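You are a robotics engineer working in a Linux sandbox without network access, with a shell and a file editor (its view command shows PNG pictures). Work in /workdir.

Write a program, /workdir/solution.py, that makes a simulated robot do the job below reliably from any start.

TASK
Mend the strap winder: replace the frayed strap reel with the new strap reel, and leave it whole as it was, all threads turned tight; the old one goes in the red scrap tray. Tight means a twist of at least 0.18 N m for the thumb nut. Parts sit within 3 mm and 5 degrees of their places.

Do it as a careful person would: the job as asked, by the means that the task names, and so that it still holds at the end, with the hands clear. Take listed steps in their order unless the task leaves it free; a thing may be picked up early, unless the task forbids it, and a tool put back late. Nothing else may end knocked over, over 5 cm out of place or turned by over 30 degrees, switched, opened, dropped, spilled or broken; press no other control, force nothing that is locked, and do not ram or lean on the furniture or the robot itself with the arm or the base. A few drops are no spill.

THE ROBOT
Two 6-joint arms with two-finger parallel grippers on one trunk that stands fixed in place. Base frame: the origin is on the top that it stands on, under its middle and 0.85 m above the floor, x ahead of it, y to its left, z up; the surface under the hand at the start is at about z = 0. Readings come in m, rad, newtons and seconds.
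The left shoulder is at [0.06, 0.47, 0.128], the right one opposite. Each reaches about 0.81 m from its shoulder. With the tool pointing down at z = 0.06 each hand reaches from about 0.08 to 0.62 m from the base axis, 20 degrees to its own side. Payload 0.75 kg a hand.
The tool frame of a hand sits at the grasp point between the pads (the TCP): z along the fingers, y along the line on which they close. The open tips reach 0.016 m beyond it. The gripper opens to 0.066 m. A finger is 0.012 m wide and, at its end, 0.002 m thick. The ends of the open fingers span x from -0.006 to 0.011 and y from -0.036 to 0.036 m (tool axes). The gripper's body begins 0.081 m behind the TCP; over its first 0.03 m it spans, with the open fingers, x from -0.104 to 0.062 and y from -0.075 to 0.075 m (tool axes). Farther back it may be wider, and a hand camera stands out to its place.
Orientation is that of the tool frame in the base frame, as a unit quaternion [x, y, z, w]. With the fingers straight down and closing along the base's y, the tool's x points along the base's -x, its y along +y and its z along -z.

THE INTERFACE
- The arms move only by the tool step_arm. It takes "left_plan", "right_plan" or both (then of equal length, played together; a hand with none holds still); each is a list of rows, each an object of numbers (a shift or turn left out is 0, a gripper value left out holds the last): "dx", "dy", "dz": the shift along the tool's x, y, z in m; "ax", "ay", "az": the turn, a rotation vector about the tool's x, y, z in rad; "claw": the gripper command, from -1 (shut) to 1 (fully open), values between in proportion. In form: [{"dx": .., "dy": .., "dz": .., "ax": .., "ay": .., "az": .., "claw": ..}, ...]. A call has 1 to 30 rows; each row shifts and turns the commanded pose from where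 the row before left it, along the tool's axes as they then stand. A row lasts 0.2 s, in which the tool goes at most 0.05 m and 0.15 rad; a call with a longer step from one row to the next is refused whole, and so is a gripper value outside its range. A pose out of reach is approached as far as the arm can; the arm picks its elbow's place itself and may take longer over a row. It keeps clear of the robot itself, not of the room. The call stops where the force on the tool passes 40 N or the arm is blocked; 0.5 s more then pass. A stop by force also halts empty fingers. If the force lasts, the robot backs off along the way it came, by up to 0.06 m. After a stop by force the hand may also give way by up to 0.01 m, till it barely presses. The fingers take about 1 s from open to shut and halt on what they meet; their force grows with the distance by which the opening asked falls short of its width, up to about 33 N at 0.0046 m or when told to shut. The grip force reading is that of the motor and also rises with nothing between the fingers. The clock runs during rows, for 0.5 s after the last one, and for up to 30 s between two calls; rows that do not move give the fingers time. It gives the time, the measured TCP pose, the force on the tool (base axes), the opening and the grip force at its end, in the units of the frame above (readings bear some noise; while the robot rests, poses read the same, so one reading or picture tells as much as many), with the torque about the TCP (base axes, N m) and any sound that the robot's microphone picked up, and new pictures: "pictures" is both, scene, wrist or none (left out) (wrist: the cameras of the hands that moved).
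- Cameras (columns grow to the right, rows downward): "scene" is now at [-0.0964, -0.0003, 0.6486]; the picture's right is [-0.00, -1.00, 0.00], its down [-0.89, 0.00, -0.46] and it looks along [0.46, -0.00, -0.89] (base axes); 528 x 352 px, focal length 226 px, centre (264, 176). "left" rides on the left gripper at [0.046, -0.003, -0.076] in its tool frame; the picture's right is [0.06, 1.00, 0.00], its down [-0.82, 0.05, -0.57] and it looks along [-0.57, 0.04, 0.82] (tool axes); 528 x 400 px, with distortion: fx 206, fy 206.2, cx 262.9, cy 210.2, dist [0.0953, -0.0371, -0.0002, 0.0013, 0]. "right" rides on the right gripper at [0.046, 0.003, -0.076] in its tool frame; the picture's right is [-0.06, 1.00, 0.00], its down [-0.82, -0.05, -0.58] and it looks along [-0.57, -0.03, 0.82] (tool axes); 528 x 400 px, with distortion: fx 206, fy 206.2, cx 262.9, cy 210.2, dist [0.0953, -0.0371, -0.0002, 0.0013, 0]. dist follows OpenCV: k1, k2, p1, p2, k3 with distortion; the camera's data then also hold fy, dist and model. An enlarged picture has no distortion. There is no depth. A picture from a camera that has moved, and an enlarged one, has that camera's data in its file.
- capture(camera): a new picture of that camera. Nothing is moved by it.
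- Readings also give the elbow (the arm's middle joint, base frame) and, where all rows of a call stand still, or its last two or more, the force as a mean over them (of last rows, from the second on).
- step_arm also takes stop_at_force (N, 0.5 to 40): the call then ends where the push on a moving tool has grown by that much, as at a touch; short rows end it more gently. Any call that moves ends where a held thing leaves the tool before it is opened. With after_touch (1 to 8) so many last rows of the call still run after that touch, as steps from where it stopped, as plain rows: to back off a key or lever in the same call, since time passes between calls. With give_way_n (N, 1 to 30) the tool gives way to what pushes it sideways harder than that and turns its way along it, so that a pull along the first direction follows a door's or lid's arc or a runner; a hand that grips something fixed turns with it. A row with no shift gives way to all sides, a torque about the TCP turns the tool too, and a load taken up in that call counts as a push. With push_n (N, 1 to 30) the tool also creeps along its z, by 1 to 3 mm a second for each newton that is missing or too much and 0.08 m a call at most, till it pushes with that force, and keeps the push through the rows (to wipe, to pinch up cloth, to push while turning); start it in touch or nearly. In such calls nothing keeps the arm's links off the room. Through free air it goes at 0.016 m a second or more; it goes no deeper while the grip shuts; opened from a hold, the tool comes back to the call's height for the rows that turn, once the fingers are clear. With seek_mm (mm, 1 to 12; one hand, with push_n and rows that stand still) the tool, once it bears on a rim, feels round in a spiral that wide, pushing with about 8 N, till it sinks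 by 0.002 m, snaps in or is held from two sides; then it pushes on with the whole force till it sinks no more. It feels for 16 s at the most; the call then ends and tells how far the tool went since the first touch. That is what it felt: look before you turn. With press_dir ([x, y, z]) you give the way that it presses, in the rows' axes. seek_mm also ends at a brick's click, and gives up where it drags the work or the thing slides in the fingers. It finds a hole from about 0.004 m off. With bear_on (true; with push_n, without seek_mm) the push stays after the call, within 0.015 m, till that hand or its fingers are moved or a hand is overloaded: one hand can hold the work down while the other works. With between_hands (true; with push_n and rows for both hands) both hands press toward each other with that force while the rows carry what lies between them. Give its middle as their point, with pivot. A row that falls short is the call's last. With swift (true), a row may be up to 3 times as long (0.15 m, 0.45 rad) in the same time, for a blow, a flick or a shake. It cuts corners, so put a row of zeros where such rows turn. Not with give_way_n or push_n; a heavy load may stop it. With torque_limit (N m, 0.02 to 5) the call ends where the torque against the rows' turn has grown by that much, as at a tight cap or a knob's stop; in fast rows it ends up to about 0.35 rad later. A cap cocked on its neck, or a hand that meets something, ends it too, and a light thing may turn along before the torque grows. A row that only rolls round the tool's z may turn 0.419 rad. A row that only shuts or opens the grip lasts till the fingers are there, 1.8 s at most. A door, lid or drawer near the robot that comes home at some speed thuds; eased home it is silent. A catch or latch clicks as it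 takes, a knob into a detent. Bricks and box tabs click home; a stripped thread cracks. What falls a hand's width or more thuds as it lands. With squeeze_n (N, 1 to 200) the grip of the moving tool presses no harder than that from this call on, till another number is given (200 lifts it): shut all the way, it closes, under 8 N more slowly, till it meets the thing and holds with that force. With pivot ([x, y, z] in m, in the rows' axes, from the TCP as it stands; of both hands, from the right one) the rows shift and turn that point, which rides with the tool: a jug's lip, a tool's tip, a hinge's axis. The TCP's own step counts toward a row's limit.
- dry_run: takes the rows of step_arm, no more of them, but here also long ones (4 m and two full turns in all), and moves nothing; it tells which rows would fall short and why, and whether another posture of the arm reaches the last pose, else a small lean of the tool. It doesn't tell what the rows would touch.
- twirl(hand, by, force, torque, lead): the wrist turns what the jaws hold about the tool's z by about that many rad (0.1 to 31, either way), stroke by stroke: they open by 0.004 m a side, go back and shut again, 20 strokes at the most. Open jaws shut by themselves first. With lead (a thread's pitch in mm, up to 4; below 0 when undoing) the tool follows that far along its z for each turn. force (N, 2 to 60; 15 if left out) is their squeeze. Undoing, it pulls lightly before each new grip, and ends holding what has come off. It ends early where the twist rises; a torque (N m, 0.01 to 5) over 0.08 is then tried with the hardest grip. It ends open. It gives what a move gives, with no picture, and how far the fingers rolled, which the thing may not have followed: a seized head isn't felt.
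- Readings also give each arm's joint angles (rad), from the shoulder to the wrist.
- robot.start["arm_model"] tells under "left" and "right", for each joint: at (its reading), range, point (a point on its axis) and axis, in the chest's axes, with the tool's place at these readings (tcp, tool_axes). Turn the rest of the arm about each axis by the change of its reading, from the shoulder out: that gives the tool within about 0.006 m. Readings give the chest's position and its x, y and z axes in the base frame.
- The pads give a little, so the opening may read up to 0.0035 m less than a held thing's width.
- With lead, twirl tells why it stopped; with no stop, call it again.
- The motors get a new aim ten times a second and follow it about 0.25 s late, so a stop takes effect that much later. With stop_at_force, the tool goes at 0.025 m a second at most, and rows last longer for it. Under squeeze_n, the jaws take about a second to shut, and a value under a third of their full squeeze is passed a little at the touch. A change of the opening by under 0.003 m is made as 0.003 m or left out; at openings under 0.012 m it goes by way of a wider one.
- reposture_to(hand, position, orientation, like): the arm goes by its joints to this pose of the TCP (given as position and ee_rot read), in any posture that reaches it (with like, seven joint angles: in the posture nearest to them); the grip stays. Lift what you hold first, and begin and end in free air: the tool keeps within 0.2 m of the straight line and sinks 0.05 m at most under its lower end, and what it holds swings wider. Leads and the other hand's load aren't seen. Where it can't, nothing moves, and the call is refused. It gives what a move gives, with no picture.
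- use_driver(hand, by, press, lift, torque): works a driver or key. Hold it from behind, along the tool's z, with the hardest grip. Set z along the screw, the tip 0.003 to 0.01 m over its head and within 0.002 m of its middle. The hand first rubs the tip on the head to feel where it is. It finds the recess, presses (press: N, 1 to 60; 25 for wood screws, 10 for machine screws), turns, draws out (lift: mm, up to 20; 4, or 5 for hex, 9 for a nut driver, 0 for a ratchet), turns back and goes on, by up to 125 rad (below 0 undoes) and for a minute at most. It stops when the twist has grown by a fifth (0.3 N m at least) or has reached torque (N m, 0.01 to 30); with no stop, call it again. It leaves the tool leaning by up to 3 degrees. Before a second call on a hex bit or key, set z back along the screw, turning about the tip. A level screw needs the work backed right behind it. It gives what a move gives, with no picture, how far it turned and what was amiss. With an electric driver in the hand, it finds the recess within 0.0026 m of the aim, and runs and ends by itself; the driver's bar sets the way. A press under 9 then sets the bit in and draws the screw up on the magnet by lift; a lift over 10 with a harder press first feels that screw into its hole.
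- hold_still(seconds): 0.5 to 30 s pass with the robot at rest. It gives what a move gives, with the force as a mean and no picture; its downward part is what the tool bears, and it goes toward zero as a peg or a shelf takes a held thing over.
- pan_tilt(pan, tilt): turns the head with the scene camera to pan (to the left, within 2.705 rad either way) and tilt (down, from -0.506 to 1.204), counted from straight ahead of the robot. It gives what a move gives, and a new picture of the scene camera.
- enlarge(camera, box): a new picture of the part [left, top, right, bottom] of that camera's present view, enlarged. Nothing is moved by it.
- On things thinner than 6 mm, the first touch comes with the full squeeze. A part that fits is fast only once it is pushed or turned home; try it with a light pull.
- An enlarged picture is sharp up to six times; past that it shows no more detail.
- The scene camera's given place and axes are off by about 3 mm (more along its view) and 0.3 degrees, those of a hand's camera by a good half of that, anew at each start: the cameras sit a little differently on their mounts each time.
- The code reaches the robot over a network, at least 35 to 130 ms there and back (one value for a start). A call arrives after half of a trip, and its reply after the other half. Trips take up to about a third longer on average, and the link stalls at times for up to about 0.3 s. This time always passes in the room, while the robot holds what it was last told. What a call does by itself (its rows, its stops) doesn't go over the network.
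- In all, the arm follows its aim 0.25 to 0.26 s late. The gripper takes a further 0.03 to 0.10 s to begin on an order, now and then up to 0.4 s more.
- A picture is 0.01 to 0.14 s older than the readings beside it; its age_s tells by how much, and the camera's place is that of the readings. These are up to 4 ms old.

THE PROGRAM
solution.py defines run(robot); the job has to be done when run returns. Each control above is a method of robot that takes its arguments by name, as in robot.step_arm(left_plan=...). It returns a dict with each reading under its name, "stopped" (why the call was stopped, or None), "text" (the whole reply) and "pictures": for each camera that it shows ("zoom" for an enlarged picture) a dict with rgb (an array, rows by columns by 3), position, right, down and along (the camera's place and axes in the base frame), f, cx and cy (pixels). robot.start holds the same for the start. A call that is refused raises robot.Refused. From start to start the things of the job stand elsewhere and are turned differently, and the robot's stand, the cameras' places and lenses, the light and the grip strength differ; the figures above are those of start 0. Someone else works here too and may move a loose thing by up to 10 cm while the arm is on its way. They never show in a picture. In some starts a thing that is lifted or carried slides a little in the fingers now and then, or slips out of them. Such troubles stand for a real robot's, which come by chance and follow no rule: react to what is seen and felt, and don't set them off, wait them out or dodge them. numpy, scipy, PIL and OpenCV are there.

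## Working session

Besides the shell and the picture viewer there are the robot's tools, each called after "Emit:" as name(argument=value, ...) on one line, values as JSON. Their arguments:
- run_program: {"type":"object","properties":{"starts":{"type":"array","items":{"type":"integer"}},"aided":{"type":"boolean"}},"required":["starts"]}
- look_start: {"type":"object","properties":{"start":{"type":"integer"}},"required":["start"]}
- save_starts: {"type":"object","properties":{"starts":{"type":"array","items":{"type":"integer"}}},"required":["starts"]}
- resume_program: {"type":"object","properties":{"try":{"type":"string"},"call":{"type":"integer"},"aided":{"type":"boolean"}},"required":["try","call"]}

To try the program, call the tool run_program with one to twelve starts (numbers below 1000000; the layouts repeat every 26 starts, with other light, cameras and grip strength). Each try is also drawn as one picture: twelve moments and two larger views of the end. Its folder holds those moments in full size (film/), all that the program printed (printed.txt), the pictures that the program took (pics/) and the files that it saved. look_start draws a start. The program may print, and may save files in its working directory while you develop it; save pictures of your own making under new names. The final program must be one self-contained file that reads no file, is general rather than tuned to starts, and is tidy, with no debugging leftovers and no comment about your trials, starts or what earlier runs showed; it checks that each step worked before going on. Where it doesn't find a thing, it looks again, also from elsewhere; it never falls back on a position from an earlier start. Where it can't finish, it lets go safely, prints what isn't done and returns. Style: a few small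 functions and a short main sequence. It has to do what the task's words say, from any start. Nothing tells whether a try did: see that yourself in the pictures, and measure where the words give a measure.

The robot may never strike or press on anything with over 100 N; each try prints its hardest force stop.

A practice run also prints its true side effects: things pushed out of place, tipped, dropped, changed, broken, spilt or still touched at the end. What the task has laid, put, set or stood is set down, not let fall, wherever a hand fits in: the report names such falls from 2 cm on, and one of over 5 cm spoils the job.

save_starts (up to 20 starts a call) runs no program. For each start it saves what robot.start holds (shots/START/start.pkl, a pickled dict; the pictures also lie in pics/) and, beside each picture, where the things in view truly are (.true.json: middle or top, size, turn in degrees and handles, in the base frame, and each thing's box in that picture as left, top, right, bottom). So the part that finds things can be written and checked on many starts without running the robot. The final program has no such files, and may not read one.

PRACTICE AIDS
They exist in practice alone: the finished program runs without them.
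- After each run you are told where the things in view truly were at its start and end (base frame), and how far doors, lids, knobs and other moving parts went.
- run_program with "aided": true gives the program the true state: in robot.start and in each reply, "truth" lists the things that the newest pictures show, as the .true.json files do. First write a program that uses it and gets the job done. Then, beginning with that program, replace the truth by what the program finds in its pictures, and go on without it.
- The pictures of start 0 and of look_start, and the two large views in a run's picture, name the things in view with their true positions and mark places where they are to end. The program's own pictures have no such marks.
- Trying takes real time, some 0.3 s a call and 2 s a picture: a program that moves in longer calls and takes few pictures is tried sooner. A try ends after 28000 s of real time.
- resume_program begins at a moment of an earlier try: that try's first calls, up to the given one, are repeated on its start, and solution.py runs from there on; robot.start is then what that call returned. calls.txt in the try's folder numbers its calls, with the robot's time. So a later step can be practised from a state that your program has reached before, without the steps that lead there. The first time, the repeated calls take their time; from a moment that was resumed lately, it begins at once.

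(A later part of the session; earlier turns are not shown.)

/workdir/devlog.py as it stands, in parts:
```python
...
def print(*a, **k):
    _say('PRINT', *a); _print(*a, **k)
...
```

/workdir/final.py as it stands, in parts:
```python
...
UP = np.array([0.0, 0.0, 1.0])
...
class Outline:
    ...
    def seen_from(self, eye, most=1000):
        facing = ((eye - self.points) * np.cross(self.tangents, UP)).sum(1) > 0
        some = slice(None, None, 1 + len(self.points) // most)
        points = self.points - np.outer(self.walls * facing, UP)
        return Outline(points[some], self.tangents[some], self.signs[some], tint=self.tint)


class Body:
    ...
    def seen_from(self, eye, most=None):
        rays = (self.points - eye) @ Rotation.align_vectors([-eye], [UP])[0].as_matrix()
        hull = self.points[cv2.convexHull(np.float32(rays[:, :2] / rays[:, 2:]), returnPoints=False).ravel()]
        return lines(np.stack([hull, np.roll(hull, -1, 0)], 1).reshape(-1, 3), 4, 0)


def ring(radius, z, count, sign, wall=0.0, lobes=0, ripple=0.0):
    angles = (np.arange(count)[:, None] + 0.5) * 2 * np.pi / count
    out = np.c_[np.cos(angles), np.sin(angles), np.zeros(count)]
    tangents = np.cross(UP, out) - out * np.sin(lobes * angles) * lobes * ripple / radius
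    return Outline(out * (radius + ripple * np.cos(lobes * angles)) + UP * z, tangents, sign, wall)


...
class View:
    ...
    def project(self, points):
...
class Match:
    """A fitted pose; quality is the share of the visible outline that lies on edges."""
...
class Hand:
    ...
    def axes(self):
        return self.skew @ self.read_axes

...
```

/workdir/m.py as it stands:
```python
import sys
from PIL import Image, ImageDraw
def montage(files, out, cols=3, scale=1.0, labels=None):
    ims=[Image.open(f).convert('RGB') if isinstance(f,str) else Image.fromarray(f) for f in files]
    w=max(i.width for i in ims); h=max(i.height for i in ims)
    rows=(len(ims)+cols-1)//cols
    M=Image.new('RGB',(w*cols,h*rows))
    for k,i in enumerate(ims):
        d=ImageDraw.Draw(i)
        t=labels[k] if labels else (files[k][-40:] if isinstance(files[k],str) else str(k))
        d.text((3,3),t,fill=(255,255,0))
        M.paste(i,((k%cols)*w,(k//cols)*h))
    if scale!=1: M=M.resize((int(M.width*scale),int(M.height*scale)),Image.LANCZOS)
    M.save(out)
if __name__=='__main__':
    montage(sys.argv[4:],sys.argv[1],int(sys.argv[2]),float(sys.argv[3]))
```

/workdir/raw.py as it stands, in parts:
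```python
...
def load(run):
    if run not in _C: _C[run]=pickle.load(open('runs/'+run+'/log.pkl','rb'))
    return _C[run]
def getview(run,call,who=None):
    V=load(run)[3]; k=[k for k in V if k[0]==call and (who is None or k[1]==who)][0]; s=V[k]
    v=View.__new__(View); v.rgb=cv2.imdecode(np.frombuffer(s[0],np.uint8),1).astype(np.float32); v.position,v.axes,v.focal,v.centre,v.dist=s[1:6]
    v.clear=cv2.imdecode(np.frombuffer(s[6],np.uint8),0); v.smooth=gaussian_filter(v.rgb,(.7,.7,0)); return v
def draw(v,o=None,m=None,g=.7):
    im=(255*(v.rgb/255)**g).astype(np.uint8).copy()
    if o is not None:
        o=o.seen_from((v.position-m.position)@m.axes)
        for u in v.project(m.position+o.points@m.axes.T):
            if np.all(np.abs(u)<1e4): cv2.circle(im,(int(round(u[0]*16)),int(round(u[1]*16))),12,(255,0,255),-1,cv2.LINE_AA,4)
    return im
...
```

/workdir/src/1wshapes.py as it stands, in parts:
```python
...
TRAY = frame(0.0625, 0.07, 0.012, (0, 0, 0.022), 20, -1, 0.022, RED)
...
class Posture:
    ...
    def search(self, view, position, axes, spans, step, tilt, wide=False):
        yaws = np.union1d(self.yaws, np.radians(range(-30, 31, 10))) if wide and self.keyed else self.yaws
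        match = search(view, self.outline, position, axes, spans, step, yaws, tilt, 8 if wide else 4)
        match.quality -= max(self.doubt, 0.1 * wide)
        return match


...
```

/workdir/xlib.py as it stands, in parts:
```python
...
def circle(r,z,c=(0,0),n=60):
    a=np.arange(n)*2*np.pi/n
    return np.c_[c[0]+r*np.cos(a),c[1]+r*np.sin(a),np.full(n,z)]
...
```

```bash
cd /workdir && cat src/3job.py
```

```text
# ---------------------------------------------------------------- the bench

TRAVEL = 0.137                  # height of the TCP on its way, where a load clears the stud
WORK_AREA = np.array([0.32, -0.1, BOARD_TOP]), (0.2, 0.42, 0.0), 0.0    # a region: middle, half sizes, tilt
JIGGLES = (0.0, 0.002, 0.003, 0.004, 0.002)    # circles that a part feels round where it catches
STROKE = 5.7                    # rad that the wrist rolls in a full stroke
TIGHT, SURELY_TIGHT = 0.30, 0.24    # N m that the nut is to get, and the least that counts; 0.18 is asked


class Bench:
    """The robot and what it knows of the things."""

    def __init__(self, robot):
        self.robot, self.left, self.right = robot, Hand(robot, 'left'), Hand(robot, 'right')
        askew, lobes, reel = (0, -4, 4), (0, -10, 10), dict(room=(0.047, 0.047), width=0.031, seat=0.004, slant=0.62)
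        self.winder = Thing('winder', [Posture(CLOSED_CASE, askew, True)], (0.07, 0.089), -0.019)
        self.tray = Thing('scrap tray', [Posture(TRAY, askew, True)], (0.063, 0.07))
        self.cover = Thing('cover', [Posture(COVER, askew, True, 0.0165)], (0.056, 0.075), -0.019, 0.043, 0.036, 0.62)
        self.old_reel = Thing('frayed reel', [Posture(OLD_REEL, grip=0.028)], **reel)
        self.new_reel = Thing('new reel', [Posture(NEW_REEL, grip=0.028)], **reel)
        self.nut = Thing('thumb nut', [Posture(OVERTURNED_NUT, lobes, False, 0.009, 0.11),
                                       Posture(NUT, lobes, False, 0.009, 0.1),
                                       Posture(LYING_NUT, range(-90, 90, 15), True, 0.016, 0.15)],
                         (0.025, 0.05), width=0.0325, seat=0.058)
        self.overview = None

    def seat(self, part):
        return self.winder.position + UP * part.seat

    def on_winder(self, part):
        return flat_distance(part.position, self.winder.position) < 0.01

    def heading(self, hand, position):
        """The yaw that keeps the gripper's long side away from what stands around the board."""
        if hand is self.left:
            return self.winder.axes @ yawed(np.pi)
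        near_end = ((position - self.winder.position) @ self.winder.axes)[1] < BOARD[0, 1] + 0.045
        return self.winder.axes @ yawed(np.pi / 2 if near_end else 0.0)


def rise(hand):
    position, axes = at_height(hand.position, TRAVEL), level(hand.axes @ DOWN) @ DOWN
    for _ in range(3):
        if hand.position[2] < TRAVEL - 0.006:
            hand.move(position, axes, 0.012)


def travel(hand, position, axes, height=TRAVEL):
    rise(hand)
    hand.move(at_height(position, height), axes)


def rest(bench, hand):
    position = np.array([0.2, 0.35 if hand is bench.left else -0.35, 0.25])
    if flat_distance(hand.position, position) > 0.03:
        travel(hand, position, yawed(np.pi if hand is bench.left else 0.0) @ DOWN, position[2])


# ---------------------------------------------------------------- finding

def scene_view(bench, centre, spans):
    corners = bench.overview.project(centre + (np.array(spans) + 0.07) * np.array(list(product((-1, 1), (-1, 1), (0, 1)))))
    size = bench.overview.rgb.shape[1::-1]
    box = np.clip([corners.min(0), corners.max(0)], 0, size).astype(int).ravel().tolist()
    return View(bench.robot.enlarge(camera='scene', box=box)['pictures']['zoom'])


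def lookouts(bench, hand, centre, spans):
    """Views of a region: from the head, again with the hands out of the way, then from a hand."""
    yield scene_view(bench, centre, spans)
    rest(bench, bench.left)
    rest(bench, bench.right)
    yield scene_view(bench, centre, spans)
    for aside in (0.0, -0.08, 0.08):
        travel(hand, np.array([0.3, (0.2 if hand is bench.left else -0.2) + aside]), DOWN, 0.3)
        yield hand.view(hand.picture())


def without_reels(bench, thing, view):
    """Leaves out the other loose reels, which might be mistaken for the thing."""
    for reel in (bench.old_reel, bench.new_reel):
        if reel is not thing and reel.position is not None and not bench.on_winder(reel):
            view.hide(reel.bulk(reel.position, reel.axes))
    return view


def find(bench, hand, thing, *regions):
    """Looks for a thing in these regions, then lying flat anywhere."""
    step = 0.008 if thing.room[0] > 0.05 else 0.004
    for centre, spans, tilt in regions + (WORK_AREA,):
        for view in lookouts(bench, hand, centre, spans):
            if thing.seek(without_reels(bench, thing, view), centre, level(thing.axes), spans, step, tilt, wide=True):
                return
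    raise Trouble(f'the {thing.name} was not found')


def find_again(bench, hand, part):
    """Looks for a part that fell or was moved, at any height and tilt: first below the hand, then farther off."""
    hand.open()
    travel(hand, part.position, bench.heading(hand, part.position) @ DOWN, 0.2)
    view, centre = without_reels(bench, part, hand.view(hand.picture())), at_height(part.position, 0.04)
    if not part.seek(view, centre, level(part.axes), (0.05, 0.05, 0.04), 0.006, part.slant, wide=True):
        find(bench, hand, part, (centre, (0.13, 0.13, 0.035), part.slant))


def align(hand, landmark, picture, span=0.005):
    """Corrects the hand by where its camera sees the landmark."""
    match = landmark.posture.search(hand.view(picture), landmark.position, landmark.axes, (span, span, span / 2), span / 4, 2 * span)
    if match:
        hand.correct(match, landmark)
    return bool(match)


def sight(bench, hand, thing, span):
    """Looks for a thing within span of where it is thought to be."""
    picture = hand.picture()
    if hand is bench.right and thing is not bench.cover and flat_distance(hand.position, bench.winder.position) < 0.02:
        align(hand, bench.winder, picture)
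    return thing.seek(hand.view(picture), thing.position, thing.axes, (span, span, min(span, 0.011)), 0.0025, 0.02)


def inspect(hand, picture):
    """Sees how the load sits in the fingers."""
    position, axes = hand.load_pose
    match = hand.load.posture.search(hand.view(picture, hide_load=False), position, axes, [0.008] * 3, 0.002, 0.03)
    if match:
        hand.hold(hand.load, match.position, hand.load.facing(axes, match.axes))
    return bool(match)


def calibrate(bench, hand):
    """Brings a hand over its landmark and learns its error there."""
    landmark = bench.winder if hand is bench.right else bench.tray
    for height in (0.16, 0.18, 0.17):
        axes = bench.heading(hand, landmark.position) @ DOWN
        travel(hand, landmark.position - [0.01, 0, 0], axes, height)
        if align(hand, landmark, hand.picture(), 0.03):
            travel(hand, landmark.position, axes)
            if align(hand, landmark, hand.picture(), 0.008):
                return
        find(bench, hand, landmark)
    raise Trouble(f'the {hand.side} hand did not see the {landmark.name}')


def survey(bench):
    for hand in (bench.left, bench.right):
        mounted = hand.find_mount()
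        rest(bench, hand)
        if not mounted:
            hand.find_mount()
    bench.overview = View(bench.robot.pan_tilt(pan=0.0, tilt=1.05)['pictures']['scene'])
    for hand, thing in ((bench.right, bench.winder), (bench.right, bench.new_reel), (bench.left, bench.tray)):
        find(bench, hand, thing)
    for part in (bench.nut, bench.cover, bench.old_reel):
        part.position, part.axes = bench.seat(part), bench.winder.axes
    calibrate(bench, bench.right)


# ---------------------------------------------------------------- where to put parts aside

def free_spot(bench, part, taken, hands):
    """The free place nearest the winder that the hands reach, fairly on the board or well off it."""
    winder = bench.winder
    local = grid(np.zeros(3), (0.26, 0.26, 0.0), 0.005)
    spots = winder.position + local @ winder.axes.T
    cost = np.linalg.norm(local, axis=1)
    for thing, position in taken:
        apart = np.abs((spots - position) @ winder.axes + [0, part.middle - thing.middle, 0])[:, :2]
        cost += 50 * np.maximum(0.012 - (apart - part.room - thing.room).max(1), 0)
    for hand in hands:
        reach = hand.reach(spots)
        cost += 20 * np.maximum(np.maximum(0.24 - reach, reach - 0.55), 0) + 2 * np.maximum(reach - 0.49, 0)
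    middle = local[:, :2] + [0, part.middle]
    on_board = np.minimum(middle - BOARD[0], BOARD[1] - middle).min(1) > 0.022
    off_board = middle[:, 0] + part.room[0] + 0.01 < BOARD[0, 0]
    best = np.argmin(np.where(on_board | off_board, cost, np.inf))
    return at_height(spots[best], BOARD_TOP if on_board[best] else 0.0)


def parking_spot(bench, hand, shared):
    """A place for the load that leaves room for the parts that have yet to come off."""
    parts, both = [bench.new_reel, bench.old_reel, bench.cover, bench.nut], [bench.right, bench.left]
    to_come = [part for part in parts[1:parts.index(hand.load)] if bench.on_winder(part)]
    taken = [(thing, thing.position) for thing in [bench.winder, bench.tray] + parts if thing not in to_come + [hand.load]]
    for part in to_come:
        taken.append((part, free_spot(bench, part, taken, both if part is bench.old_reel else [hand])))
    return free_spot(bench, hand.load, taken, both if shared else [hand])


# ---------------------------------------------------------------- handling

def grip_position(part, axes):
    """Where the TCP goes: the handle is taken near the fingertips, in the middle of the pads."""
    return part.position + part.axes[:, 2] * part.posture.grip - axes @ [0.0025, 0.0, 0.012]


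def look_closely(bench, hand, part, axes):
    hand.move(grip_position(part, axes) - 0.024 * axes[:, 2], axes, 0.015)
    return sight(bench, hand, part, 0.008)


def grasp(bench, hand, part, heading, lean=0.0):
    """Takes a part that lies just below the hand; tells whether the fingers hold it."""
    def tool():
        return part.facing(heading, part.axes) @ turn([0.0, lean, 0.0]) @ DOWN

    hand.open(part.width + 0.022)
    if look_closely(bench, hand, part, tool()) and hand.settle(grip_position(part, tool()), tool()):
        hand.shut()
        if abs(hand.gap - part.width) < 0.003:
            hand.hold(part, part.position, part.facing(heading, part.axes))
            return True
        hand.open(part.width + 0.022)
    return False


def pick(bench, hand, part):
    for _ in range(5):
        if part.lost:
            find_again(bench, hand, part)
        if hand.reach(part.position) > 0.6:
            raise OutOfReach
        heading = bench.heading(hand, part.position)
        travel(hand, part.position, level(part.facing(heading, part.axes)) @ DOWN)
        part.lost = not sight(bench, hand, part, 0.035)
        if not part.lost and grasp(bench, hand, part, heading):
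            return
    raise Trouble(f'the {part.name} could not be gripped')


def carry(hand, position, axes):
    """Brings the load over a position; tells whether it was then seen in the fingers."""
    rise(hand)
    travel(hand, *hand.carrying(position, axes))
    return inspect(hand, hand.picture())


def descend(hand, position, axes):
    """Takes the load down to this pose in steady steps, unless something holds it up."""
    for _ in range(12):
        height = max(hand.load_pose[0][2] - 0.012, position[2])
        hand.move(*hand.carrying(at_height(position, height), axes), 0.003)
        if height == position[2] or hand.load_pose[0][2] > height + 0.006:
            return


def lower(hand, position, axes, jiggle=0.0):
    """Lowers the load toward this pose until something bears it; tells how far above the pose that is."""
    descend(hand, position + UP * 0.002, axes)
    hand.touch(jiggle)
    return hand.load_pose[0][2] - position[2]


def let_go(hand):
    part = hand.load
    part.position, part.axes = hand.load_pose
    hand.open(part.width + 0.02)


def set_down(hand, spot, axes):
    hand.move(*hand.carrying(spot + UP * 0.04, axes), 0.012)
    if not any(lower(hand, spot, axes) < 0.006 for _ in range(2)):
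        raise Trouble(f'something is in the way of the {hand.load.name}')
    let_go(hand)


def put_at(hand, spot, axes):
    carry(hand, spot, axes)
    set_down(hand, spot, axes)
    rise(hand)


def put_aside(bench, hand, shared=False):
    spot = parking_spot(bench, hand, shared)
    put_at(hand, spot, bench.heading(hand, spot))


def pass_on(bench, hand):
    """Lays the load where the other hand reaches it too."""
    put_aside(bench, hand, shared=True)
    rest(bench, hand)


def put_in_tray(bench, hand):
    tray, reel = bench.tray, hand.load
    carry(hand, tray.position, bench.heading(hand, tray.position))
    if not sight(bench, hand, tray, 0.02):
        find(bench, hand, tray)
        raise Trouble('the scrap tray was not where it had been')
    set_down(hand, tray.position + UP * TRAY_FLOOR, bench.heading(hand, tray.position))
    rise(hand)
    seen = sight(bench, hand, tray, 0.02) and sight(bench, hand, reel, 0.012)
    if not seen or flat_distance(reel.position, tray.position) > 0.025:
        raise Trouble(f'the {reel.name} does not lie in the scrap tray')


def slip_over_stud(bench, hand):
    """Brings the load's bore over the stud's tip, by sight and by touch."""
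    tip, axes = bench.winder.position + UP * STUD_TIP, bench.winder.axes
    for _ in range(3 if carry(hand, tip, axes) else 0):
        hand.move(*hand.carrying(tip + UP * 0.03, axes), 0.008)
        descend(hand, tip + UP * 0.006, axes)
        picture = hand.picture()
        inspect(hand, picture)
        if hand.load is bench.nut:         # the larger parts hide too much of the winder
            align(hand, bench.winder, picture)
        for _ in range(3):
            if flat_distance(hand.load_pose[0], tip) > 0.0007:
                hand.nudge(tip - hand.load_pose[0])
        for jiggle in JIGGLES:
            hand.touch(jiggle)
            if hand.load_pose[0][2] < tip[2] - 0.0035:
                break
        if hand.load_pose[0][2] < tip[2] - 0.0035 and flat_distance(hand.load_pose[0], tip) < 0.005:
            return
    name = hand.load.name
    put_aside(bench, hand)
    raise Trouble(f'the {name} did not go over the stud and needs a new grip')


def confirm_seated(bench, hand, part):
    seen = look_closely(bench, hand, part, bench.winder.axes @ DOWN)
    if not (seen and bench.on_winder(part) and part.position[2] < bench.seat(part)[2] + 0.0025):
        raise Trouble(f'the {part.name} is not on its seat')


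def fit(bench, hand):
    """Slides the load down the stud to its seat, jiggling it where it catches."""
    part = hand.load
    slip_over_stud(bench, hand)
    for jiggle in JIGGLES * 2:
        if lower(hand, bench.seat(part), bench.winder.axes, jiggle) < 0.002:
            break
    let_go(hand)
    confirm_seated(bench, hand, part)


def transfer(bench, hand, part, put):
    """Picks a part up and puts it somewhere; after a mishap it starts afresh."""
    for _ in range(6):
        try:
            if hand.load is not part:
                pick(bench, hand, part)
            return put(bench, hand)
        except OutOfReach:
            other = bench.left if hand is bench.right else bench.right
            if other.reach(part.position) > 0.6:
                break
            rest(bench, hand)
            calibrate(bench, other)
            transfer(bench, other, part, pass_on)
        except Trouble as trouble:
            print(f'Trying again: {trouble}.')
    raise Trouble(f'the {part.name} could not be put in its place')


# ---------------------------------------------------------------- the nut

def centre_on_nut(bench):
    axes = level(bench.right.axes @ DOWN) @ DOWN
    bench.right.settle(grip_position(bench.nut, axes), axes)


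def open_round_nut(bench, roll):
    """Brings the open fingers round the nut on its stud, with the wrist rolled to this angle."""
    hand = bench.right
    if flat_distance(hand.position, bench.nut.position) > 0.006:
        centre_on_nut(bench)
    hand.roll(roll - hand.angles[5])
    centre_on_nut(bench)


def grip_nut(bench, squeeze):
    hand, nut, roll = bench.right, bench.nut, bench.right.angles[5]
    for _ in range(3):
        hand.shut(squeeze)
        if abs(hand.gap - nut.width) < 0.003:
            return
        hand.open()
        calibrate(bench, hand)
        if not (sight(bench, hand, nut, 0.012) and bench.on_winder(nut)):
            break
        open_round_nut(bench, roll)
    raise Trouble('the thumb nut could not be gripped on its stud')


def stroke(bench, angle, squeeze, **options):
    """One stroke of the wrist, below 0 undoing; the nut is followed along its thread. Tells whether it was stopped."""
    hand, nut = bench.right, bench.nut
    open_round_nut(bench, -angle / 2)
    grip_nut(bench, squeeze)
    start = hand.angles[5]
    hand.roll(angle, **options)
    stopped = bool(hand.stopped)
    hand.open(nut.width + 0.018)
    seat = bench.seat(nut)[2]
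    nut.position[2] = np.clip(nut.position[2] - PITCH * (hand.angles[5] - start) / (2 * np.pi), seat, seat + THREAD)
    return stopped


def pull_off(bench):
    """Lifts the nut a little, and keeps it if the winder stays behind."""
    hand, nut = bench.right, bench.nut
    pick(bench, hand, nut)
    if bench.on_winder(nut):
        position, axes = hand.position, hand.axes
        for lift in (0.006, 0.012):
            hand.move(position + UP * lift, axes, 0.003)
        if not (align(hand, bench.winder, hand.picture()) and hand.load_pose[0][2] > bench.seat(nut)[2] + THREAD + 0.003):
            hand.move(hand.position - UP * 0.006, axes, 0.003)
            hand.open(nut.width + 0.018)


def unscrew(bench):
    """Turns the nut back until a light pull takes it off the stud."""
    hand, nut = bench.right, bench.nut
    hand.open(nut.width + 0.018)
    for strokes in (7, 2, 2, 2):
        for _ in range(0 if nut.lost else strokes):
            stroke(bench, -STROKE, 200)
        if attempt(bench, pull_off) and hand.load:
            return
    raise Trouble('the thumb nut did not come off its thread')


def feel_twist(hand):
    hand.roll(0.03)
    return hand.twist


def tighten(bench):
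    """Turns the nut on in small steps until it is tight; gives the most twist that it took."""
    hand = bench.right
    open_round_nut(bench, 0.0)
    friction = np.mean([feel_twist(hand) for _ in range(5)][1:])
    grip_nut(bench, 200)
    twists, most = [], 0.0
    while len(twists) < 25 and most < TIGHT:
        twists.append(feel_twist(hand) - friction)
        most = max(most, sum(twists[-2:]) / 2)
    hand.open(bench.nut.width + 0.018)
    return most


def tip_over(bench, hand):
    """Gives the fallen nut a quarter turn: it is taken with the fingers leaning one way, and set down the other way."""
    nut, heading = bench.nut, bench.winder.axes @ yawed(-0.55)
    spot = bench.winder.position + bench.winder.axes @ [-0.08, -0.19, 0.0]
    put_at(hand, spot, heading)
    if grasp(bench, hand, nut, heading, lean=0.44):
        tipped = heading @ turn([0.0, -1.4, 0.0])
        set_down(hand, spot + UP * 0.017 - tipped[:, 2] * nut.posture.grip, tipped)
        nut.position, nut.axes = spot, heading
        hand.move(hand.position - 0.04 * hand.axes[:, 2], hand.axes, 0.012)


def put_on_stud(bench, hand):
    nut = bench.nut
    for _ in range(6):
        if nut.posture.outline is NUT:
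            slip_over_stud(bench, hand)
            let_go(hand)
            nut.position, nut.axes = bench.seat(nut) + UP * THREAD, bench.winder.axes
            return
        tip_over(bench, hand)
        pick(bench, hand, nut)
    raise Trouble('the thumb nut could not be set upright')


def run_down(bench):
    """Spins the nut most of the way down with a light grip, then turns it slowly until it bears, then tight."""
    for _ in range(5):
        if stroke(bench, STROKE, 10, torque_limit=0.12):
            break
    for count in range(10):
        bears = stroke(bench, STROKE / 2, 200, pace=0.1, torque_limit=0.12)
        if (bears or count > 4) and tighten(bench) > SURELY_TIGHT:
            return confirm_seated(bench, bench.right, bench.nut)
    raise Trouble('the thumb nut did not get tight')


# ---------------------------------------------------------------- the job

def take_off_nut(bench):
    unscrew(bench)
    transfer(bench, bench.right, bench.nut, put_aside)


def take_off_cover(bench):
    transfer(bench, bench.right, bench.cover, put_aside)
    bench.winder.posture.outline = OPEN_CASE


def scrap_old_reel(bench):
    transfer(bench, bench.right, bench.old_reel, pass_on)
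    calibrate(bench, bench.left)
    transfer(bench, bench.left, bench.old_reel, put_in_tray)
    rest(bench, bench.left)


def fit_new_reel(bench):
    calibrate(bench, bench.right)
    transfer(bench, bench.right, bench.new_reel, fit)


def fit_cover(bench):
    transfer(bench, bench.right, bench.cover, fit)
    bench.winder.posture.outline = CLOSED_CASE


def fit_and_tighten_nut(bench):
    for _ in range(3):
        transfer(bench, bench.right, bench.nut, put_on_stud)
        if attempt(bench, run_down):
            return
        if sight(bench, bench.right, bench.nut, 0.012) and bench.on_winder(bench.nut):
            unscrew(bench)
    raise Trouble('the thumb nut did not get tight on its seat')


def withdraw(bench, hand):
    """Sets down whatever the hand still holds, and takes it clear."""
    if hand.load:
        attempt(bench, transfer, hand, hand.load, put_aside)
    hand.open(max(hand.gap, 0.05))
    rest(bench, hand)


def attempt(bench, step, *more):
    try:
        step(bench, *more)
    except (Trouble, bench.robot.Refused) as trouble:
        print(f'Stopped: {trouble}.')
        return False
    return True


def run(robot):
    bench = Bench(robot)
    steps = [survey, take_off_nut, take_off_cover, scrap_old_reel, fit_new_reel, fit_cover, fit_and_tighten_nut]
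    while steps and attempt(bench, steps[0]):
        steps.pop(0)
    for hand in (bench.right, bench.left):
        attempt(bench, withdraw, hand)
    print('Not done: ' + ', '.join(step.__name__.replace('_', ' ') for step in steps) if steps else 'The winder is mended.')
```

```bash
cd /workdir && cat t22.py; echo ------; cat t24.py; echo ------; cat raw.py; echo -----; cat st2.py; echo ----; cat devlog.py; echo; cat res.sh
```

```text
from t21 import *
from m import montage
ims=[];lab=[]
for s in S:
    if 'zoom' in s[0]: continue
    v=mkview(s); p=at_height(np.array(s[1]['centre'])+[.003,-.002,0],.009); kind=s[0].split()[1]
    spans,step,tilt={'low':([.008]*3,.0025,.02),'high':((.035,.035,.011),.0025,.02),'scene':(NEARBY,.004,0)}[kind]
    out=[]; t0=time.time()
    for o,y in ((NUT,[0,-10,10]),(OVERTURNED_NUT,[0,-10,10]),(LYING_NUT,range(-90,90,15))):
        m=search(v,o,p,np.eye(3),spans,step,np.radians(y),tilt=tilt,count=8 if kind=='scene' else 4); out.append(f'{m.merit:.2f} {np.linalg.norm(m.position-p)*1000:3.0f} {np.degrees(np.arccos(m.axes[2,2])):2.0f}')
    if s[1]['tilt']==90: ims.append(draw(v,o,m)); out.append(str(np.degrees(rotvec(m.axes))))
    print(s[0].ljust(9),str(s[1]['tilt']).rjust(3),' | '.join(out),round(time.time()-t0,1))
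montage(ims,'v/a.png',3,labels=['']*9)
------
from raw import *
from m import montage
ims=[]
for run,call in [('028_start42',186),('028_start42',191),('028_start42',194),('028_start44',231),('024_start31',198),('028_start50',294)]:
    v=getview(run,call); s=[s for s in load(run)[2] if s[0]==call and s[1]=='NUT'][0]; m=Match(s[9],s[10],s[11],s[12])
    u=v.project(m.position+UP*.01).astype(int); r=44
    a=draw(v,g=.5)[max(u[1]-r,0):u[1]+r,max(u[0]-r,0):u[0]+r]; a=cv2.resize(a,None,fx=4,fy=4,interpolation=cv2.INTER_CUBIC)
    o=NUT.seen_from((v.position-m.position)@m.axes)
    for p in v.project(m.position+o.points@m.axes.T): cv2.circle(a,tuple(np.int32(((p-[max(u[0]-r,0),max(u[1]-r,0)])+.5)*4)),1,(255,0,255),-1)
    ims.append(a); print(run,call,m.quality)
montage(ims,'v/a.png',3,labels=['']*6)
------
import sys,pickle,cv2,numpy as np
exec(open('final.py').read())
np.set_printoptions(precision=1,suppress=True,linewidth=200)
_C={}
def load(run):
    if run not in _C: _C[run]=pickle.load(open('runs/'+run+'/log.pkl','rb'))
    return _C[run]
def getview(run,call,who=None):
    V=load(run)[3]; k=[k for k in V if k[0]==call and (who is None or k[1]==who)][0]; s=V[k]
    v=View.__new__(View); v.rgb=cv2.imdecode(np.frombuffer(s[0],np.uint8),1).astype(np.float32); v.position,v.axes,v.focal,v.centre,v.dist=s[1:6]
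    v.clear=cv2.imdecode(np.frombuffer(s[6],np.uint8),0); v.smooth=gaussian_filter(v.rgb,(.7,.7,0)); return v
def draw(v,o=None,m=None,g=.7):
    im=(255*(v.rgb/255)**g).astype(np.uint8).copy()
    if o is not None:
        o=o.seen_from((v.position-m.position)@m.axes)
        for u in v.project(m.position+o.points@m.axes.T):
            if np.all(np.abs(u)<1e4): cv2.circle(im,(int(round(u[0]*16)),int(round(u[1]*16))),12,(255,0,255),-1,cv2.LINE_AA,4)
    return im
if __name__=='__main__':
    from m import montage
    a=sys.argv[1:]; ims=[draw(getview(x.split(':')[0],int(x.split(':')[1]))) for x in a]
    montage(ims,'v/a.png',min(3,len(ims)),labels=['']*len(ims))
-----
import pickle,glob,sys,collections,numpy as np
H={'OVERTURNED_NUT':.009,'LYING_NUT':.017,'NUT':.009,'NEW_REEL':.018,'OLD_REEL':.018,'COVER':.011,'OPEN_CASE':.036,'CLOSED_CASE':.036,'TRAY':.011}
D=collections.defaultdict(lambda:([],[]))
for r in sorted(glob.glob('runs/0[2-9]*')):
    if int(r[5:8])<int(sys.argv[1]): continue
    try: S=pickle.load(open(r+'/log.pkl','rb'))[2]
    except Exception as e: continue
    for s in S or []:
        t=s[13] if len(s)>13 else None
        if not t or s[1] not in H: continue
        c=np.array(t['centre'])-[0,-.019*('CASE' in s[1] or s[1]=='COVER'),H[s[1]]]
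        d=np.linalg.norm(c-s[9]); ok=d<.014
        if 'NUT' in s[1]: ok=ok and {'NUT':t['tilt']<30,'OVERTURNED_NUT':t['tilt']>150,'LYING_NUT':60<t['tilt']<120}[s[1]]
        D[s[1]][0 if ok else 1].append((round(float(s[11]),2),round(float(s[12]),2),s[2][:6],r[5:].replace('_start','s'),s[0],int(d*1000)))
for k,(g,b) in sorted(D.items()):
    print(k,len(g),len(b)); print('  good low',*sorted(g)[:7]); print('  bad high',*sorted(b)[::-1][:7])
----


# ---- development logging
import pickle as _pk, traceback as _tb, inspect as _ins
from PIL import Image as _Im, ImageDraw as _Dr
np.set_printoptions(precision=1, suppress=True, linewidth=200)
_T = []; _PICS = []; _S = {'t': 0, 'n': 0, 'truth': {}, 'depth': 0}
def _say(*a): _T.append(f"{_S['n']:4d} {_S['t']:6.1f} " + '  ' * _S['depth'] + ' '.join(str(x) for x in a))
class _Log:
    def __init__(self, robot):
        self._r = robot; self.start = robot.start; self.Refused = robot.Refused; self.log = []
        self._add('start', {}, robot.start)
    def _add(self, name, kw, r):
        d = {k: v for k, v in r.items() if k != 'pictures'}
        d['pictures'] = {c: {a: b for a, b in p.items() if a != 'rgb'} for c, p in r.get('pictures', {}).items()}
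        self.log.append((name, kw, d)); _S['t'] = r.get('t', _S['t']); _S['n'] = len(self.log) - 1 + _S.get('base', 0); _S['last'] = r if 't' in r else _S.get('last')
        if r.get('truth'): _S['truth'] = {t['name']: t for t in r['truth']}
        if r.get('stopped'): _say('STOP', r['stopped'][:150])
        extra = [l for l in r['text'].split('\n') if l and not l.startswith(('left', 'right', 'chest', 'head', 't:', 'stopped', 'stops so far'))]
        if extra and name == 'step_arm': _say('TEXT', extra)
    def __getattr__(self, name):
        f = getattr(self._r, name)
        def g(**kw):
            r = f(**kw); self._add(name, kw, r); return r
        return g
_NAMES = {id(v): k for k, v in list(globals().items()) if isinstance(v, (Outline, Body))}
_TRUE = {'OVERTURNED_NUT': ('thumb nut', .009), 'LYING_NUT': ('thumb nut', .017), 'NUT': ('thumb nut', .009), 'NEW_REEL': ('new strap reel', .018), 'OLD_REEL': ('frayed strap reel', .018), 'COVER': ('winder cover', .011),
         'OPEN_CASE': ('winder case', .036), 'CLOSED_CASE': ('winder case', .036), 'TRAY': ('scrap tray', .011)}
_search = search
def search(view, outline, position, axes, *a, **k):
    m = _search(view, outline, position, axes, *a, **k); name = _NAMES.get(id(outline), '?'); who = [f.function for f in _ins.stack(0)[1:6] if f.function not in ('search', 'seek', '<dictcomp>')][0]
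    t = _S['truth'].get(_TRUE.get(name, ('',))[0]); tt = ''
    if t: tt = f"true {(np.array(t['centre']) - [0, -.019 * ('CASE' in name or name == 'COVER'), _TRUE[name][1]]) * 1000} y{t['yaw']} t{t['tilt']}"
    _say('see', who, name, f'q{m.quality:.2f} s{m.seen:.2f}', 'at', m.position * 1000, 'd', (m.position - position) * 1000, 'rot', np.degrees(rotvec(m.axes @ axes.T)), tt, '' if m else 'FAIL')
    im = 255 * (view.rgb / 255) ** .8; im[view.clear == 0] = im[view.clear == 0] * .8 + [0, 0, 30]; im = im.astype(np.uint8).copy()
    o = outline.seen_from((view.position - m.position) @ m.axes)
    for u in view.project(m.position + o.points @ m.axes.T):
        if np.all(np.abs(u) < 1e4): cv2.circle(im, (int(round(u[0] * 16)), int(round(u[1] * 16))), 14, (255, 0, 255) if m else (255, 255, 0), -1, cv2.LINE_AA, 4)
    cv2.putText(im, f"{_S['n']} {who} {name} {m.quality:.2f}", (4, 14), 0, .5, (0, 255, 255), 1, cv2.LINE_AA)
    _PICS.append((_S['n'], name, who, cv2.imencode('.jpg', im[..., ::-1])[1].tobytes()))
    _S.setdefault('searches', []).append((_S['n'], name, who, view.position, view.axes, position, axes, a, k, m.position, m.axes, m.quality, m.seen, t))
    _S.setdefault('views', {})[_S['n'], who] = (cv2.imencode('.png', view.rgb.astype(np.uint8))[1].tobytes(), view.position, view.axes, view.focal, view.centre, view.dist, cv2.imencode('.png', view.clear)[1].tobytes())
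    return m
def _snap(b):
    out = {}
    for k, v in vars(b).items():
        if isinstance(v, (Hand, Thing)):
            out[k] = {a: x.copy() if isinstance(x, np.ndarray) else x for a, x in vars(v).items() if isinstance(x, (np.ndarray, bool, float, int))}
            if isinstance(v, Hand): out[k]['load'] = [n for n, t in vars(b).items() if t is v.load and t is not None]
            else: out[k]['outline'] = _NAMES.get(id(v.posture.outline))
    return out
def _restore(robot, blob, call):
    import base64
    start, snap, ov = _pk.loads(base64.b64decode(blob))
    robot.start.setdefault('arm_model', start['arm_model']); robot.start['chest position'] = start['chest position']
    for k, v in start.items(): robot.start.setdefault(k, v)
    _S['base'] = call; b = Bench(robot)
    for k, d in snap.items():
        for a, x in d.items():
            if a == 'load': x = getattr(b, x[0]) if x else None
            if a == 'outline':
                t = getattr(b, k); t.posture = ([q for q in t.postures if q.outline is globals()[x]] or [t.posture])[0]; t.posture.outline = globals()[x]
            if a in ('outline', 'yaws', 'keyed', 'grip', 'room', 'width', 'seat', 'middle', 'slant'): continue
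            setattr(getattr(b, k), a, x)
    ov['rgb'] = np.zeros((352, 528, 3)); b.overview = View(ov)
    return b
def _wrap(name):
    f = globals()[name]
    def g(*a, **k):
        _say(name, *[x.name if isinstance(x, Thing) else x.side if isinstance(x, Hand) else x * 1000 if isinstance(x, np.ndarray) and x.shape == (3,) else x if isinstance(x, (int, float)) else '' for x in a])
        if _S['depth'] == 0 and 'bench' in _S: _S.setdefault('snaps', {})[_S['n']] = _snap(_S['bench'])
        _S['depth'] += 1
        try:
            r = f(*a, **k)
            if isinstance(r, (float, np.floating)): _say('->', round(r * 1000, 1))
            return r
        finally: _S['depth'] -= 1
    g.__name__ = name; globals()[name] = g
for _n in 'survey find_again tip_over pull_off find calibrate pick carry lower let_go set_down slip_over_stud fit unscrew take_off_nut take_off_cover scrap_old_reel fit_new_reel fit_cover fit_and_tighten_nut withdraw tighten run_down put_aside put_in_tray confirm_seated'.split():
    if _n in globals(): _wrap(_n)
_move = Hand.move
def _m(self, position, axes, *a, **k):
    try: _move(self, position, axes, *a, **k)
    finally: _say('mv', self.side[0], position * 1000, 'err', (self.position - position) * 1000, np.degrees(rotvec(self.axes @ axes.T)), 'F', np.array(_S['last'][self.side + '_ft_force']), 'gap', self.gap)
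Hand.move = _m
_roll = Hand.roll
def _r(self, angle, *a, **k):
    q = self.angles[5]; _roll(self, angle, *a, **k); _say('roll', round(angle, 3), 'went', round(self.angles[5] - q, 3), 'Mz', self.twist, 'at', self.position * 1000, 'F', np.array(_S['last'][self.side + '_ft_force']), 'gap', self.gap)
Hand.roll = _r
_touch = Hand.touch
def _t(self, *a, **k):
    _touch(self, *a, **k); _say('touch', 'r', a, 'at', self.position * 1000, 'load', self.load_pose[0] * 1000, 'F', np.array(_S['last'][self.side + '_ft_force']))
Hand.touch = _t
_shut = Hand.shut
def _s(self, *a, **k):
    _shut(self, *a, **k); _say('shut', self.gap, _S['last'][self.side + '_grip_force'], 'Mz', self.twist, 'at', self.position * 1000)
Hand.shut = _s
_init = Bench.__init__
def _i(self, robot): _init(self, robot); _S['bench'] = self
Bench.__init__ = _i
_print = print
def print(*a, **k):
    _say('PRINT', *a); _print(*a, **k)
_run = run
def run(robot):
    L = _Log(robot)
    try: _run(L)
    except Exception:
        _T.append(_tb.format_exc()); print(_tb.format_exc()[-400:])
    finally:
        _pk.dump((L.log, _PICS, _S.get('searches'), _S.get('views')), open('log.pkl', 'wb')); open('trace.txt', 'w').write('\n'.join(_T) + '\n')
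        if 'bench' in _S: _S.setdefault('snaps', {})[_S['n']] = _snap(_S['bench'])
        _pk.dump(_S.get('snaps'), open('snaps.pkl', 'wb'))

#!/bin/bash
for d in "$@"; do echo "== $d $(grep -c . $d/trace.txt) $(grep -h '^ *[0-9]* *[0-9.]* *-> [0-9][0-9][0-9]' $d/trace.txt | awk '{printf "%s ",$NF}')"; grep -h "PRINT\|STOP\|TEXT\|FAIL\|Error\|find_again \|tip_over" $d/trace.txt | grep -v "torque grew\|OVERTURNED_NUT\|is mended" | sed 's/  */ /g; s/; the commanded.*//' | cut -c1-${W:-150} | head -${N:-8}; done
```

```bash
cd /workdir && cat t21.py; cat > t25.py <<'EOF'
from raw import *
import glob
from multiprocessing import Pool
def mk(r,ro=0.01615): return ring(ro, 0.018, 72, 0, 0.016, lobes=12, ripple=0.00055) + ring(r, 0.018, 20, 1)
def job(run):
    out=[]
    L=load(run)
    for s in L[2]:
        if s[1]!='NUT' or s[13] is None: continue
        if (s[0],s[2]) not in L[3]: continue
        v=getview(run,s[0],s[2]); t=s[13]
        qs=[]
        for r in (0.0045,0.0042,0.0040):
            m=search(v,mk(r),s[5],s[6],*s[7],**s[8]); qs.append(m.quality)
        c=np.array(t['centre'])-[0,0,.009]
        out.append((run,s[0],s[2],t['tilt'],np.linalg.norm(c-m.position)*1000,qs,(v.position-m.position)[2]))
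    return out
runs=[r[5:] for r in sorted(glob.glob('runs/028_*'))]
with Pool(8) as p: R=sum(p.map(job,runs),[])
good=[r for r in R if r[3]<30 and r[4]<14]
Q=np.array([r[5] for r in good]); print(len(good),Q.mean(0).round(3).tolist(),np.percentile(Q,[0,2,5,10],axis=0).round(2).tolist())
for r in sorted(good,key=lambda r:r[5][1])[:12]: print(r[:4],round(r[4]),np.round(r[5],2).tolist(),round(r[6],3))
print('bad')
for r in R:
    if r not in good: print(r[:4],round(r[4]),np.round(r[5],2).tolist(),round(r[6],3))
EOF
nproc; time python3 t25.py
```

```text
import pickle,sys,time
exec(open('final.py').read())
np.set_printoptions(precision=1,suppress=True,linewidth=200)
def mkview(s):
    v=View.__new__(View); v.rgb=s[2].astype(np.float32); v.position,v.axes,v.focal,v.centre,v.dist,v.clear=s[3:9]; v.smooth=gaussian_filter(v.rgb,(.7,.7,0)); return v
S=pickle.load(open('runs/022_start37/shots.pkl','rb'))
def draw(v,o,m):
    im=(255*(v.rgb/255)**.7).astype(np.uint8).copy(); o=o.seen_from((v.position-m.position)@m.axes)
    for u in v.project(m.position+o.points@m.axes.T):
        cv2.circle(im,(int(round(u[0]*16)),int(round(u[1]*16))),14,(255,0,255),-1,cv2.LINE_AA,4)
    return im
if __name__=='__main__':
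  ims=[]
  for s in S:
    if 'zoom' in s[0] and s[1]['tilt']==180:
        v=mkview(s); p=at_height(np.array(s[1]['centre'])+[.003,-.002,0],.009)
        for h in (.014,.015,.016):
          for rc in (.0075,.008,.0085):
            o=ring(0.01615,h,72,0,h,lobes=12,ripple=.00055)+ring(.0045,.018,20,1)+ring(rc,.018,28,0)
            m=search(v,o,p,np.eye(3),[.008]*3,.002,np.radians([0,-10,10]),tilt=0.0)
            print(s[0],h,rc,round(m.quality,2),m.position*1000)
            if h==.015 and rc==.008: ims.append(draw(v,o,m))
        if len(ims)==2: break
  from m import montage
  montage(ims,'v/a.png',2,labels=['']*9)
2
106 [0.931, 0.94, 0.935] [[0.75, 0.8, 0.79], [0.77, 0.81, 0.81], [0.82, 0.83, 0.83], [0.85, 0.88, 0.86]]
('028_start43', 192, 'sight', 0) 3 [0.77, 0.8, 0.82] 0.201
('028_start44', 190, 'sight', 0) 5 [0.79, 0.8, 0.8] 0.123
('028_start49', 187, 'sight', 0) 5 [0.8, 0.8, 0.8] 0.123
('028_start42', 191, 'sight', 0) 7 [0.76, 0.82, 0.83] 0.216
('028_start45', 206, 'inspect', 1) 5 [0.84, 0.82, 0.79] 0.098
('028_start41', 280, 'sight', 0) 8 [0.85, 0.83, 0.83] 0.119
('028_start47', 196, 'sight', 0) 4 [0.83, 0.84, 0.82] 0.124
('028_start43', 271, 'sight', 0) 2 [0.86, 0.85, 0.84] 0.117
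('028_start42', 186, 'sight', 0) 5 [0.75, 0.86, 0.84] 0.217
('028_start41', 205, 'sight', 0) 8 [0.87, 0.87, 0.87] 0.12
('028_start44', 231, 'sight', 0) 2 [0.82, 0.87, 0.88] 0.158
('028_start44', 311, 'sight', 0) 1 [0.89, 0.88, 0.86] 0.116
bad
('028_start44', 228, 'sight', 0) 41 [0.49, 0.47, 0.47] 0.129
('028_start44', 229, 'sight', 0) 41 [0.48, 0.47, 0.45] 0.129
('028_start50', 259, 'sight', 90) 10 [0.55, 0.54, 0.54] 0.204
('028_start50', 262, 'sight', 90) 20 [0.52, 0.47, 0.5] 0.136
('028_start50', 278, 'sight', 90) 9 [0.5, 0.43, 0.45] 0.128
real	0m36.237s
user	1m4.363s
sys	0m3.298s
```

```bash
cd /workdir && python3 st2.py 24 | cut -c1-420; python3 st3.py 024 028 | head -40; cat st3.py
```

```text
CLOSED_CASE 135 0
  good low (0.86, 0.86, 'align', '028s44', 10, 11) (0.86, 0.89, 'align', '028s51', 10, 8) (0.92, 0.82, 'align', '024s36', 10, 11) (0.94, 0.81, 'align', '028s44', 231, 2) (0.96, 0.78, 'align', '028s44', 229, 2) (0.97, 0.78, 'align', '028s45', 48, 4) (0.98, 0.62, 'align', '028s44', 243, 2)
  bad high
COVER 206 67
  good low (0.86, 0.89, 'find_a', '026s29', 83, 4) (0.91, 0.7, 'sight', '026s29', 292, 5) (0.92, 0.78, 'sight', '026s29', 212, 5) (0.94, 0.75, 'sight', '025s29', 113, 1) (0.95, 0.74, 'sight', '026s29', 315, 1) (0.95, 0.75, 'sight', '026s29', 353, 2) (0.95, 0.76, 'sight', '026s29', 113, 1)
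  bad high (0.64, 1.0, 'find', '025s29', 180, 237) (0.64, 1.0, 'find', '025s29', 159, 237) (0.63, 1.0, 'find', '025s29', 243, 237) (0.63, 1.0, 'find', '025s29', 241, 237) (0.63, 1.0, 'find', '025s29', 222, 237) (0.63, 1.0, 'find', '025s29', 220, 237) (0.63, 1.0, 'find', '025s29', 178, 237)
LYING_NUT 4 3
  good low (0.89, 1.0, 'sight', '028s50', 262, 2) (0.9, 1.0, 'sight', '028s50', 259, 3) (0.91, 0.74, 'inspec', '028s50', 267, 2) (0.92, 1.0, 'sight', '028s50', 278, 6)
  bad high (0.79, 1.0, 'sight', '028s42', 186, 79) (0.44, 1.0, 'sight', '028s44', 229, 28) (0.43, 1.0, 'sight', '028s44', 228, 30)
NEW_REEL 102 0
  good low (0.82, 0.68, 'inspec', '028s45', 150, 4) (0.83, 1.0, 'find', '028s51', 7, 2) (0.84, 0.68, 'inspec', '028s51', 157, 4) (0.84, 0.86, 'sight', '024s37', 166, 5) (0.84, 1.0, 'find', '028s45', 7, 3) (0.85, 1.0, 'find', '028s43', 7, 3) (0.86, 0.86, 'sight', '028s40', 162, 1)
  bad high
NUT 138 5
  good low (0.75, 1.0, 'sight', '028s42', 186, 4) (0.76, 1.0, 'sight', '028s42', 191, 7) (0.77, 1.0, 'sight', '028s43', 192, 3) (0.79, 1.0, 'sight', '028s44', 190, 4) (0.8, 1.0, 'sight', '028s49', 187, 5) (0.82, 1.0, 'sight', '028s44', 231, 1) (0.83, 1.0, 'sight', '024s31', 198, 7)
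  bad high (0.55, 1.0, 'sight', '028s50', 259, 18) (0.52, 1.0, 'sight', '028s50', 262, 25) (0.5, 1.0, 'sight', '028s50', 278, 9) (0.49, 1.0, 'sight', '028s44', 228, 40) (0.48, 1.0, 'sight', '028s44', 229, 40)
OLD_REEL 126 51
  good low (0.58, 1.0, 'sight', '027s29', 129, 8) (0.59, 1.0, 'sight', '027s29', 123, 13) (0.6, 1.0, 'sight', '027s29', 183, 13) (0.61, 1.0, 'find', '027s29', 219, 5) (0.62, 1.0, 'find_a', '027s29', 113, 12) (0.65, 1.0, 'find_a', '027s29', 126, 12) (0.68, 1.0, 'find', '027s29', 127, 7)
  bad high (1.0, 1.0, 'sight', '028s48', 132, 20) (0.96, 1.0, 'sight', '028s48', 112, 21) (0.94, 0.89, 'sight', '028s48', 115, 20) (0.86, 0.7, 'inspec', '028s48', 121, 20) (0.76, 0.75, 'find', '027s29', 223, 80) (0.7, 1.0, 'find', '027s29', 193, 50) (0.7, 1.0, 'find', '027s29', 151, 23)
OPEN_CASE 84 0
  good low (0.77, 0.76, 'align', '028s51', 143, 4) (0.77, 0.78, 'align', '028s43', 139, 3) (0.79, 0.64, 'align', '028s45', 90, 6) (0.79, 0.78, 'align', '028s45', 136, 6) (0.81, 0.64, 'align', '028s45', 165, 5) (0.83, 0.76, 'align', '028s42', 134, 3) (0.84, 0.75, 'align', '028s47', 141, 4)
  bad high
OVERTURNED_NUT 5 91
  good low (0.89, 1.0, 'find_a', '028s50', 226, 2) (0.9, 1.0, 'sight', '028s50', 246, 7) (0.95, 0.86, 'inspec', '028s50', 236, 4) (0.96, 1.0, 'sight', '028s50', 231, 1) (0.97, 1.0, 'sight', '028s50', 228, 1)
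  bad high (0.67, 1.0, 'sight', '024s37', 54, 7) (0.67, 1.0, 'sight', '024s29', 270, 5) (0.66, 1.0, 'sight', '028s51', 53, 4) (0.66, 1.0, 'sight', '028s48', 53, 5) (0.66, 1.0, 'sight', '024s29', 46, 5) (0.65, 1.0, 'sight', '028s48', 50, 5) (0.65, 1.0, 'sight', '028s45', 51, 6)
TRAY 77 5
  good low (0.74, 1.0, 'find', '028s48', 8, 5) (0.74, 1.0, 'find', '028s48', 9, 5) (0.75, 1.0, 'find', '024s29', 8, 5) (0.84, 1.0, 'find', '028s50', 8, 2) (0.85, 1.0, 'find', '028s46', 8, 3) (0.88, 1.0, 'find', '028s47', 8, 4) (0.91, 1.0, 'find', '028s51', 8, 5)
  bad high (1.0, 0.93, 'align', '028s49', 107, 16) (1.0, 0.85, 'sight', '028s48', 131, 20) (1.0, 0.84, 'align', '028s48', 110, 19) (1.0, 0.42, 'sight', '028s48', 122, 20) (0.87, 0.88, 'find', '028s48', 11, 20)
024_start29 37.7 1/-1 2/-0 1/-1 2/-1 2/-0 3/+0 3/+0 5/-0 1/+1
024_start31 43.0 1/+3 1/+1 1/+0 1/-0 3/-0 5/-1 8/-1 5/-0 3/-0 5/-0 1/+0
024_start36 39.8 1/-0 2/+1 1/-0 0/-1 2/-1 5/-0 5/-1 4/-1 1/-1
024_start37 43.3 5/+2 2/-2 0/-1 1/-1 1/-0 0/-0 1/-1 2/-0 1/-0 2/+0 1/+0
028_start40 38.6 1/-1 1/+0 1/+0 1/-1 1/-0 4/-1 7/+0 5/+1 4/-0
028_start41 38.3 1/+1 3/+1 2/+1 2/-0 2/+1 7/-0 4/-0 2/-1 1/-0
028_start42 43.1 1/+5 2/-1 2/-1 1/-1 2/-0 4/-1 5/-0 5/-0 4/-0 6/-0 0/+0
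028_start43 37.6 2/+2 4/-0 2/+0 1/-0 2/-1 4/-1 6/+0 4/-0 2/+0
028_start44 5.7 6/+5
028_start44 37.6 1/+1 1/+0 2/-0 2/+1 2/+2 0/-1 3/-1 1/-0 1/-0
028_start45 37.5 4/-0 2/+1 1/-1 2/-1 2/-1 2/+0 1/-0 4/-0 1/+0
028_start46 37.7 3/+1 1/-1 2/+0 3/+0 2/-0 5/-0 3/-1 2/+1 1/-0
028_start47 43.3 2/+3 2/-0 2/+1 1/+0 1/-1 5/-1 1/-0 1/-1 1/-1 2/-0 0/+0
028_start48 37.7 3/+0 1/+1 1/-1 2/-1 2/-1 4/-1 4/-1 5/-0 1/-0
028_start49 37.3 1/+1 1/-1 1/+1 3/+0 1/-1 4/-1 2/-0 4/+0 0/+0
028_start50 37.7 1/-1 3/+0 2/+1 2/+0 1/-0 7/-1 8/+0 6/-0 1/+0
028_start51 37.8 0/-1 2/-0 0/-1 1/-1 1/-1 5/+0 4/-0 4/-0 1/-0
import re,glob,sys,numpy as np
np.set_printoptions(precision=1,suppress=True,linewidth=200)
vec=lambda l:np.array([float(x) for x in re.search(r' at \[([^\]]*)\]',l).group(1).split()])
for f in sorted(sum([glob.glob(f'runs/{a}*/trace.txt') for a in sys.argv[1:]],[])):
    L=open(f).read().split('\n'); 
    for i0 in [i for i,l in enumerate(L) if 'run_down' in l]:
        out=[]; tot=0; last=None
        for l in L[i0:]:
            if 'tighten' in l and 'fit' not in l or 'PRINT' in l: break
            if ' shut ' in l: last=vec(l)
            elif ' roll ' in l and last is not None:
                tot+=float(re.search(r'went (\S+)',l).group(1)); d=vec(l)-last; last=None; out.append('%.0f/%+.0f'%(np.hypot(*d[:2]),d[2]))
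        print(f[5:-10],'%.1f'%tot,*out)
```

```bash
cd /workdir && cat > t26.py <<'EOF'
from raw import *
from m import montage
ims=[]
for run,call in [('028_start48',8),('024_start29',8),('028_start50',8),('028_start46',8)]:
    v=getview(run,call); s=[s for s in load(run)[2] if s[0]==call and s[1]=='TRAY'][0]; m=Match(s[9],s[10],s[11],s[12])
    u=v.project(m.position+UP*.01).astype(int); r=70
    a=draw(v,g=.8)[max(u[1]-r,0):u[1]+r,max(u[0]-r,0):u[0]+r]; a=cv2.resize(a,None,fx=3,fy=3,interpolation=cv2.INTER_CUBIC)
    o=TRAY.seen_from((v.position-m.position)@m.axes)
    for p in v.project(m.position+o.points@m.axes.T): cv2.circle(a,tuple(np.int32(((p-[max(u[0]-r,0),max(u[1]-r,0)])+.5)*3)),1,(0,255,255),-1)
    ims.append(a); print(run,call,m.quality,v.rgb.shape,s[13])
montage(ims,'v/a.png',2,labels=['']*6)
EOF
python3 t26.py
```

```text
028_start48 8 0.7375 (352, 528, 3) {'name': 'scrap tray', 'centre': [0.395, 0.17, 0.02], 'size': [0.14, 0.125, 0.022], 'yaw': -90.0, 'tilt': 0, 'foot_top_z': [0.009, 0.031]}
024_start29 8 0.75 (352, 528, 3) {'name': 'scrap tray', 'centre': [0.395, 0.17, 0.02], 'size': [0.14, 0.125, 0.022], 'yaw': -90.0, 'tilt': 0, 'foot_top_z': [0.009, 0.031]}
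028_start50 8 0.8375 (352, 528, 3) {'name': 'scrap tray', 'centre': [0.345, 0.12, 0.02], 'size': [0.14, 0.125, 0.022], 'yaw': -90.0, 'tilt': 0, 'foot_top_z': [0.009, 0.031]}
028_start46 8 0.85 (352, 528, 3) {'name': 'scrap tray', 'centre': [0.395, 0.17, 0.02], 'size': [0.14, 0.125, 0.022], 'yaw': -90.0, 'tilt': 0, 'foot_top_z': [0.009, 0.031]}
```

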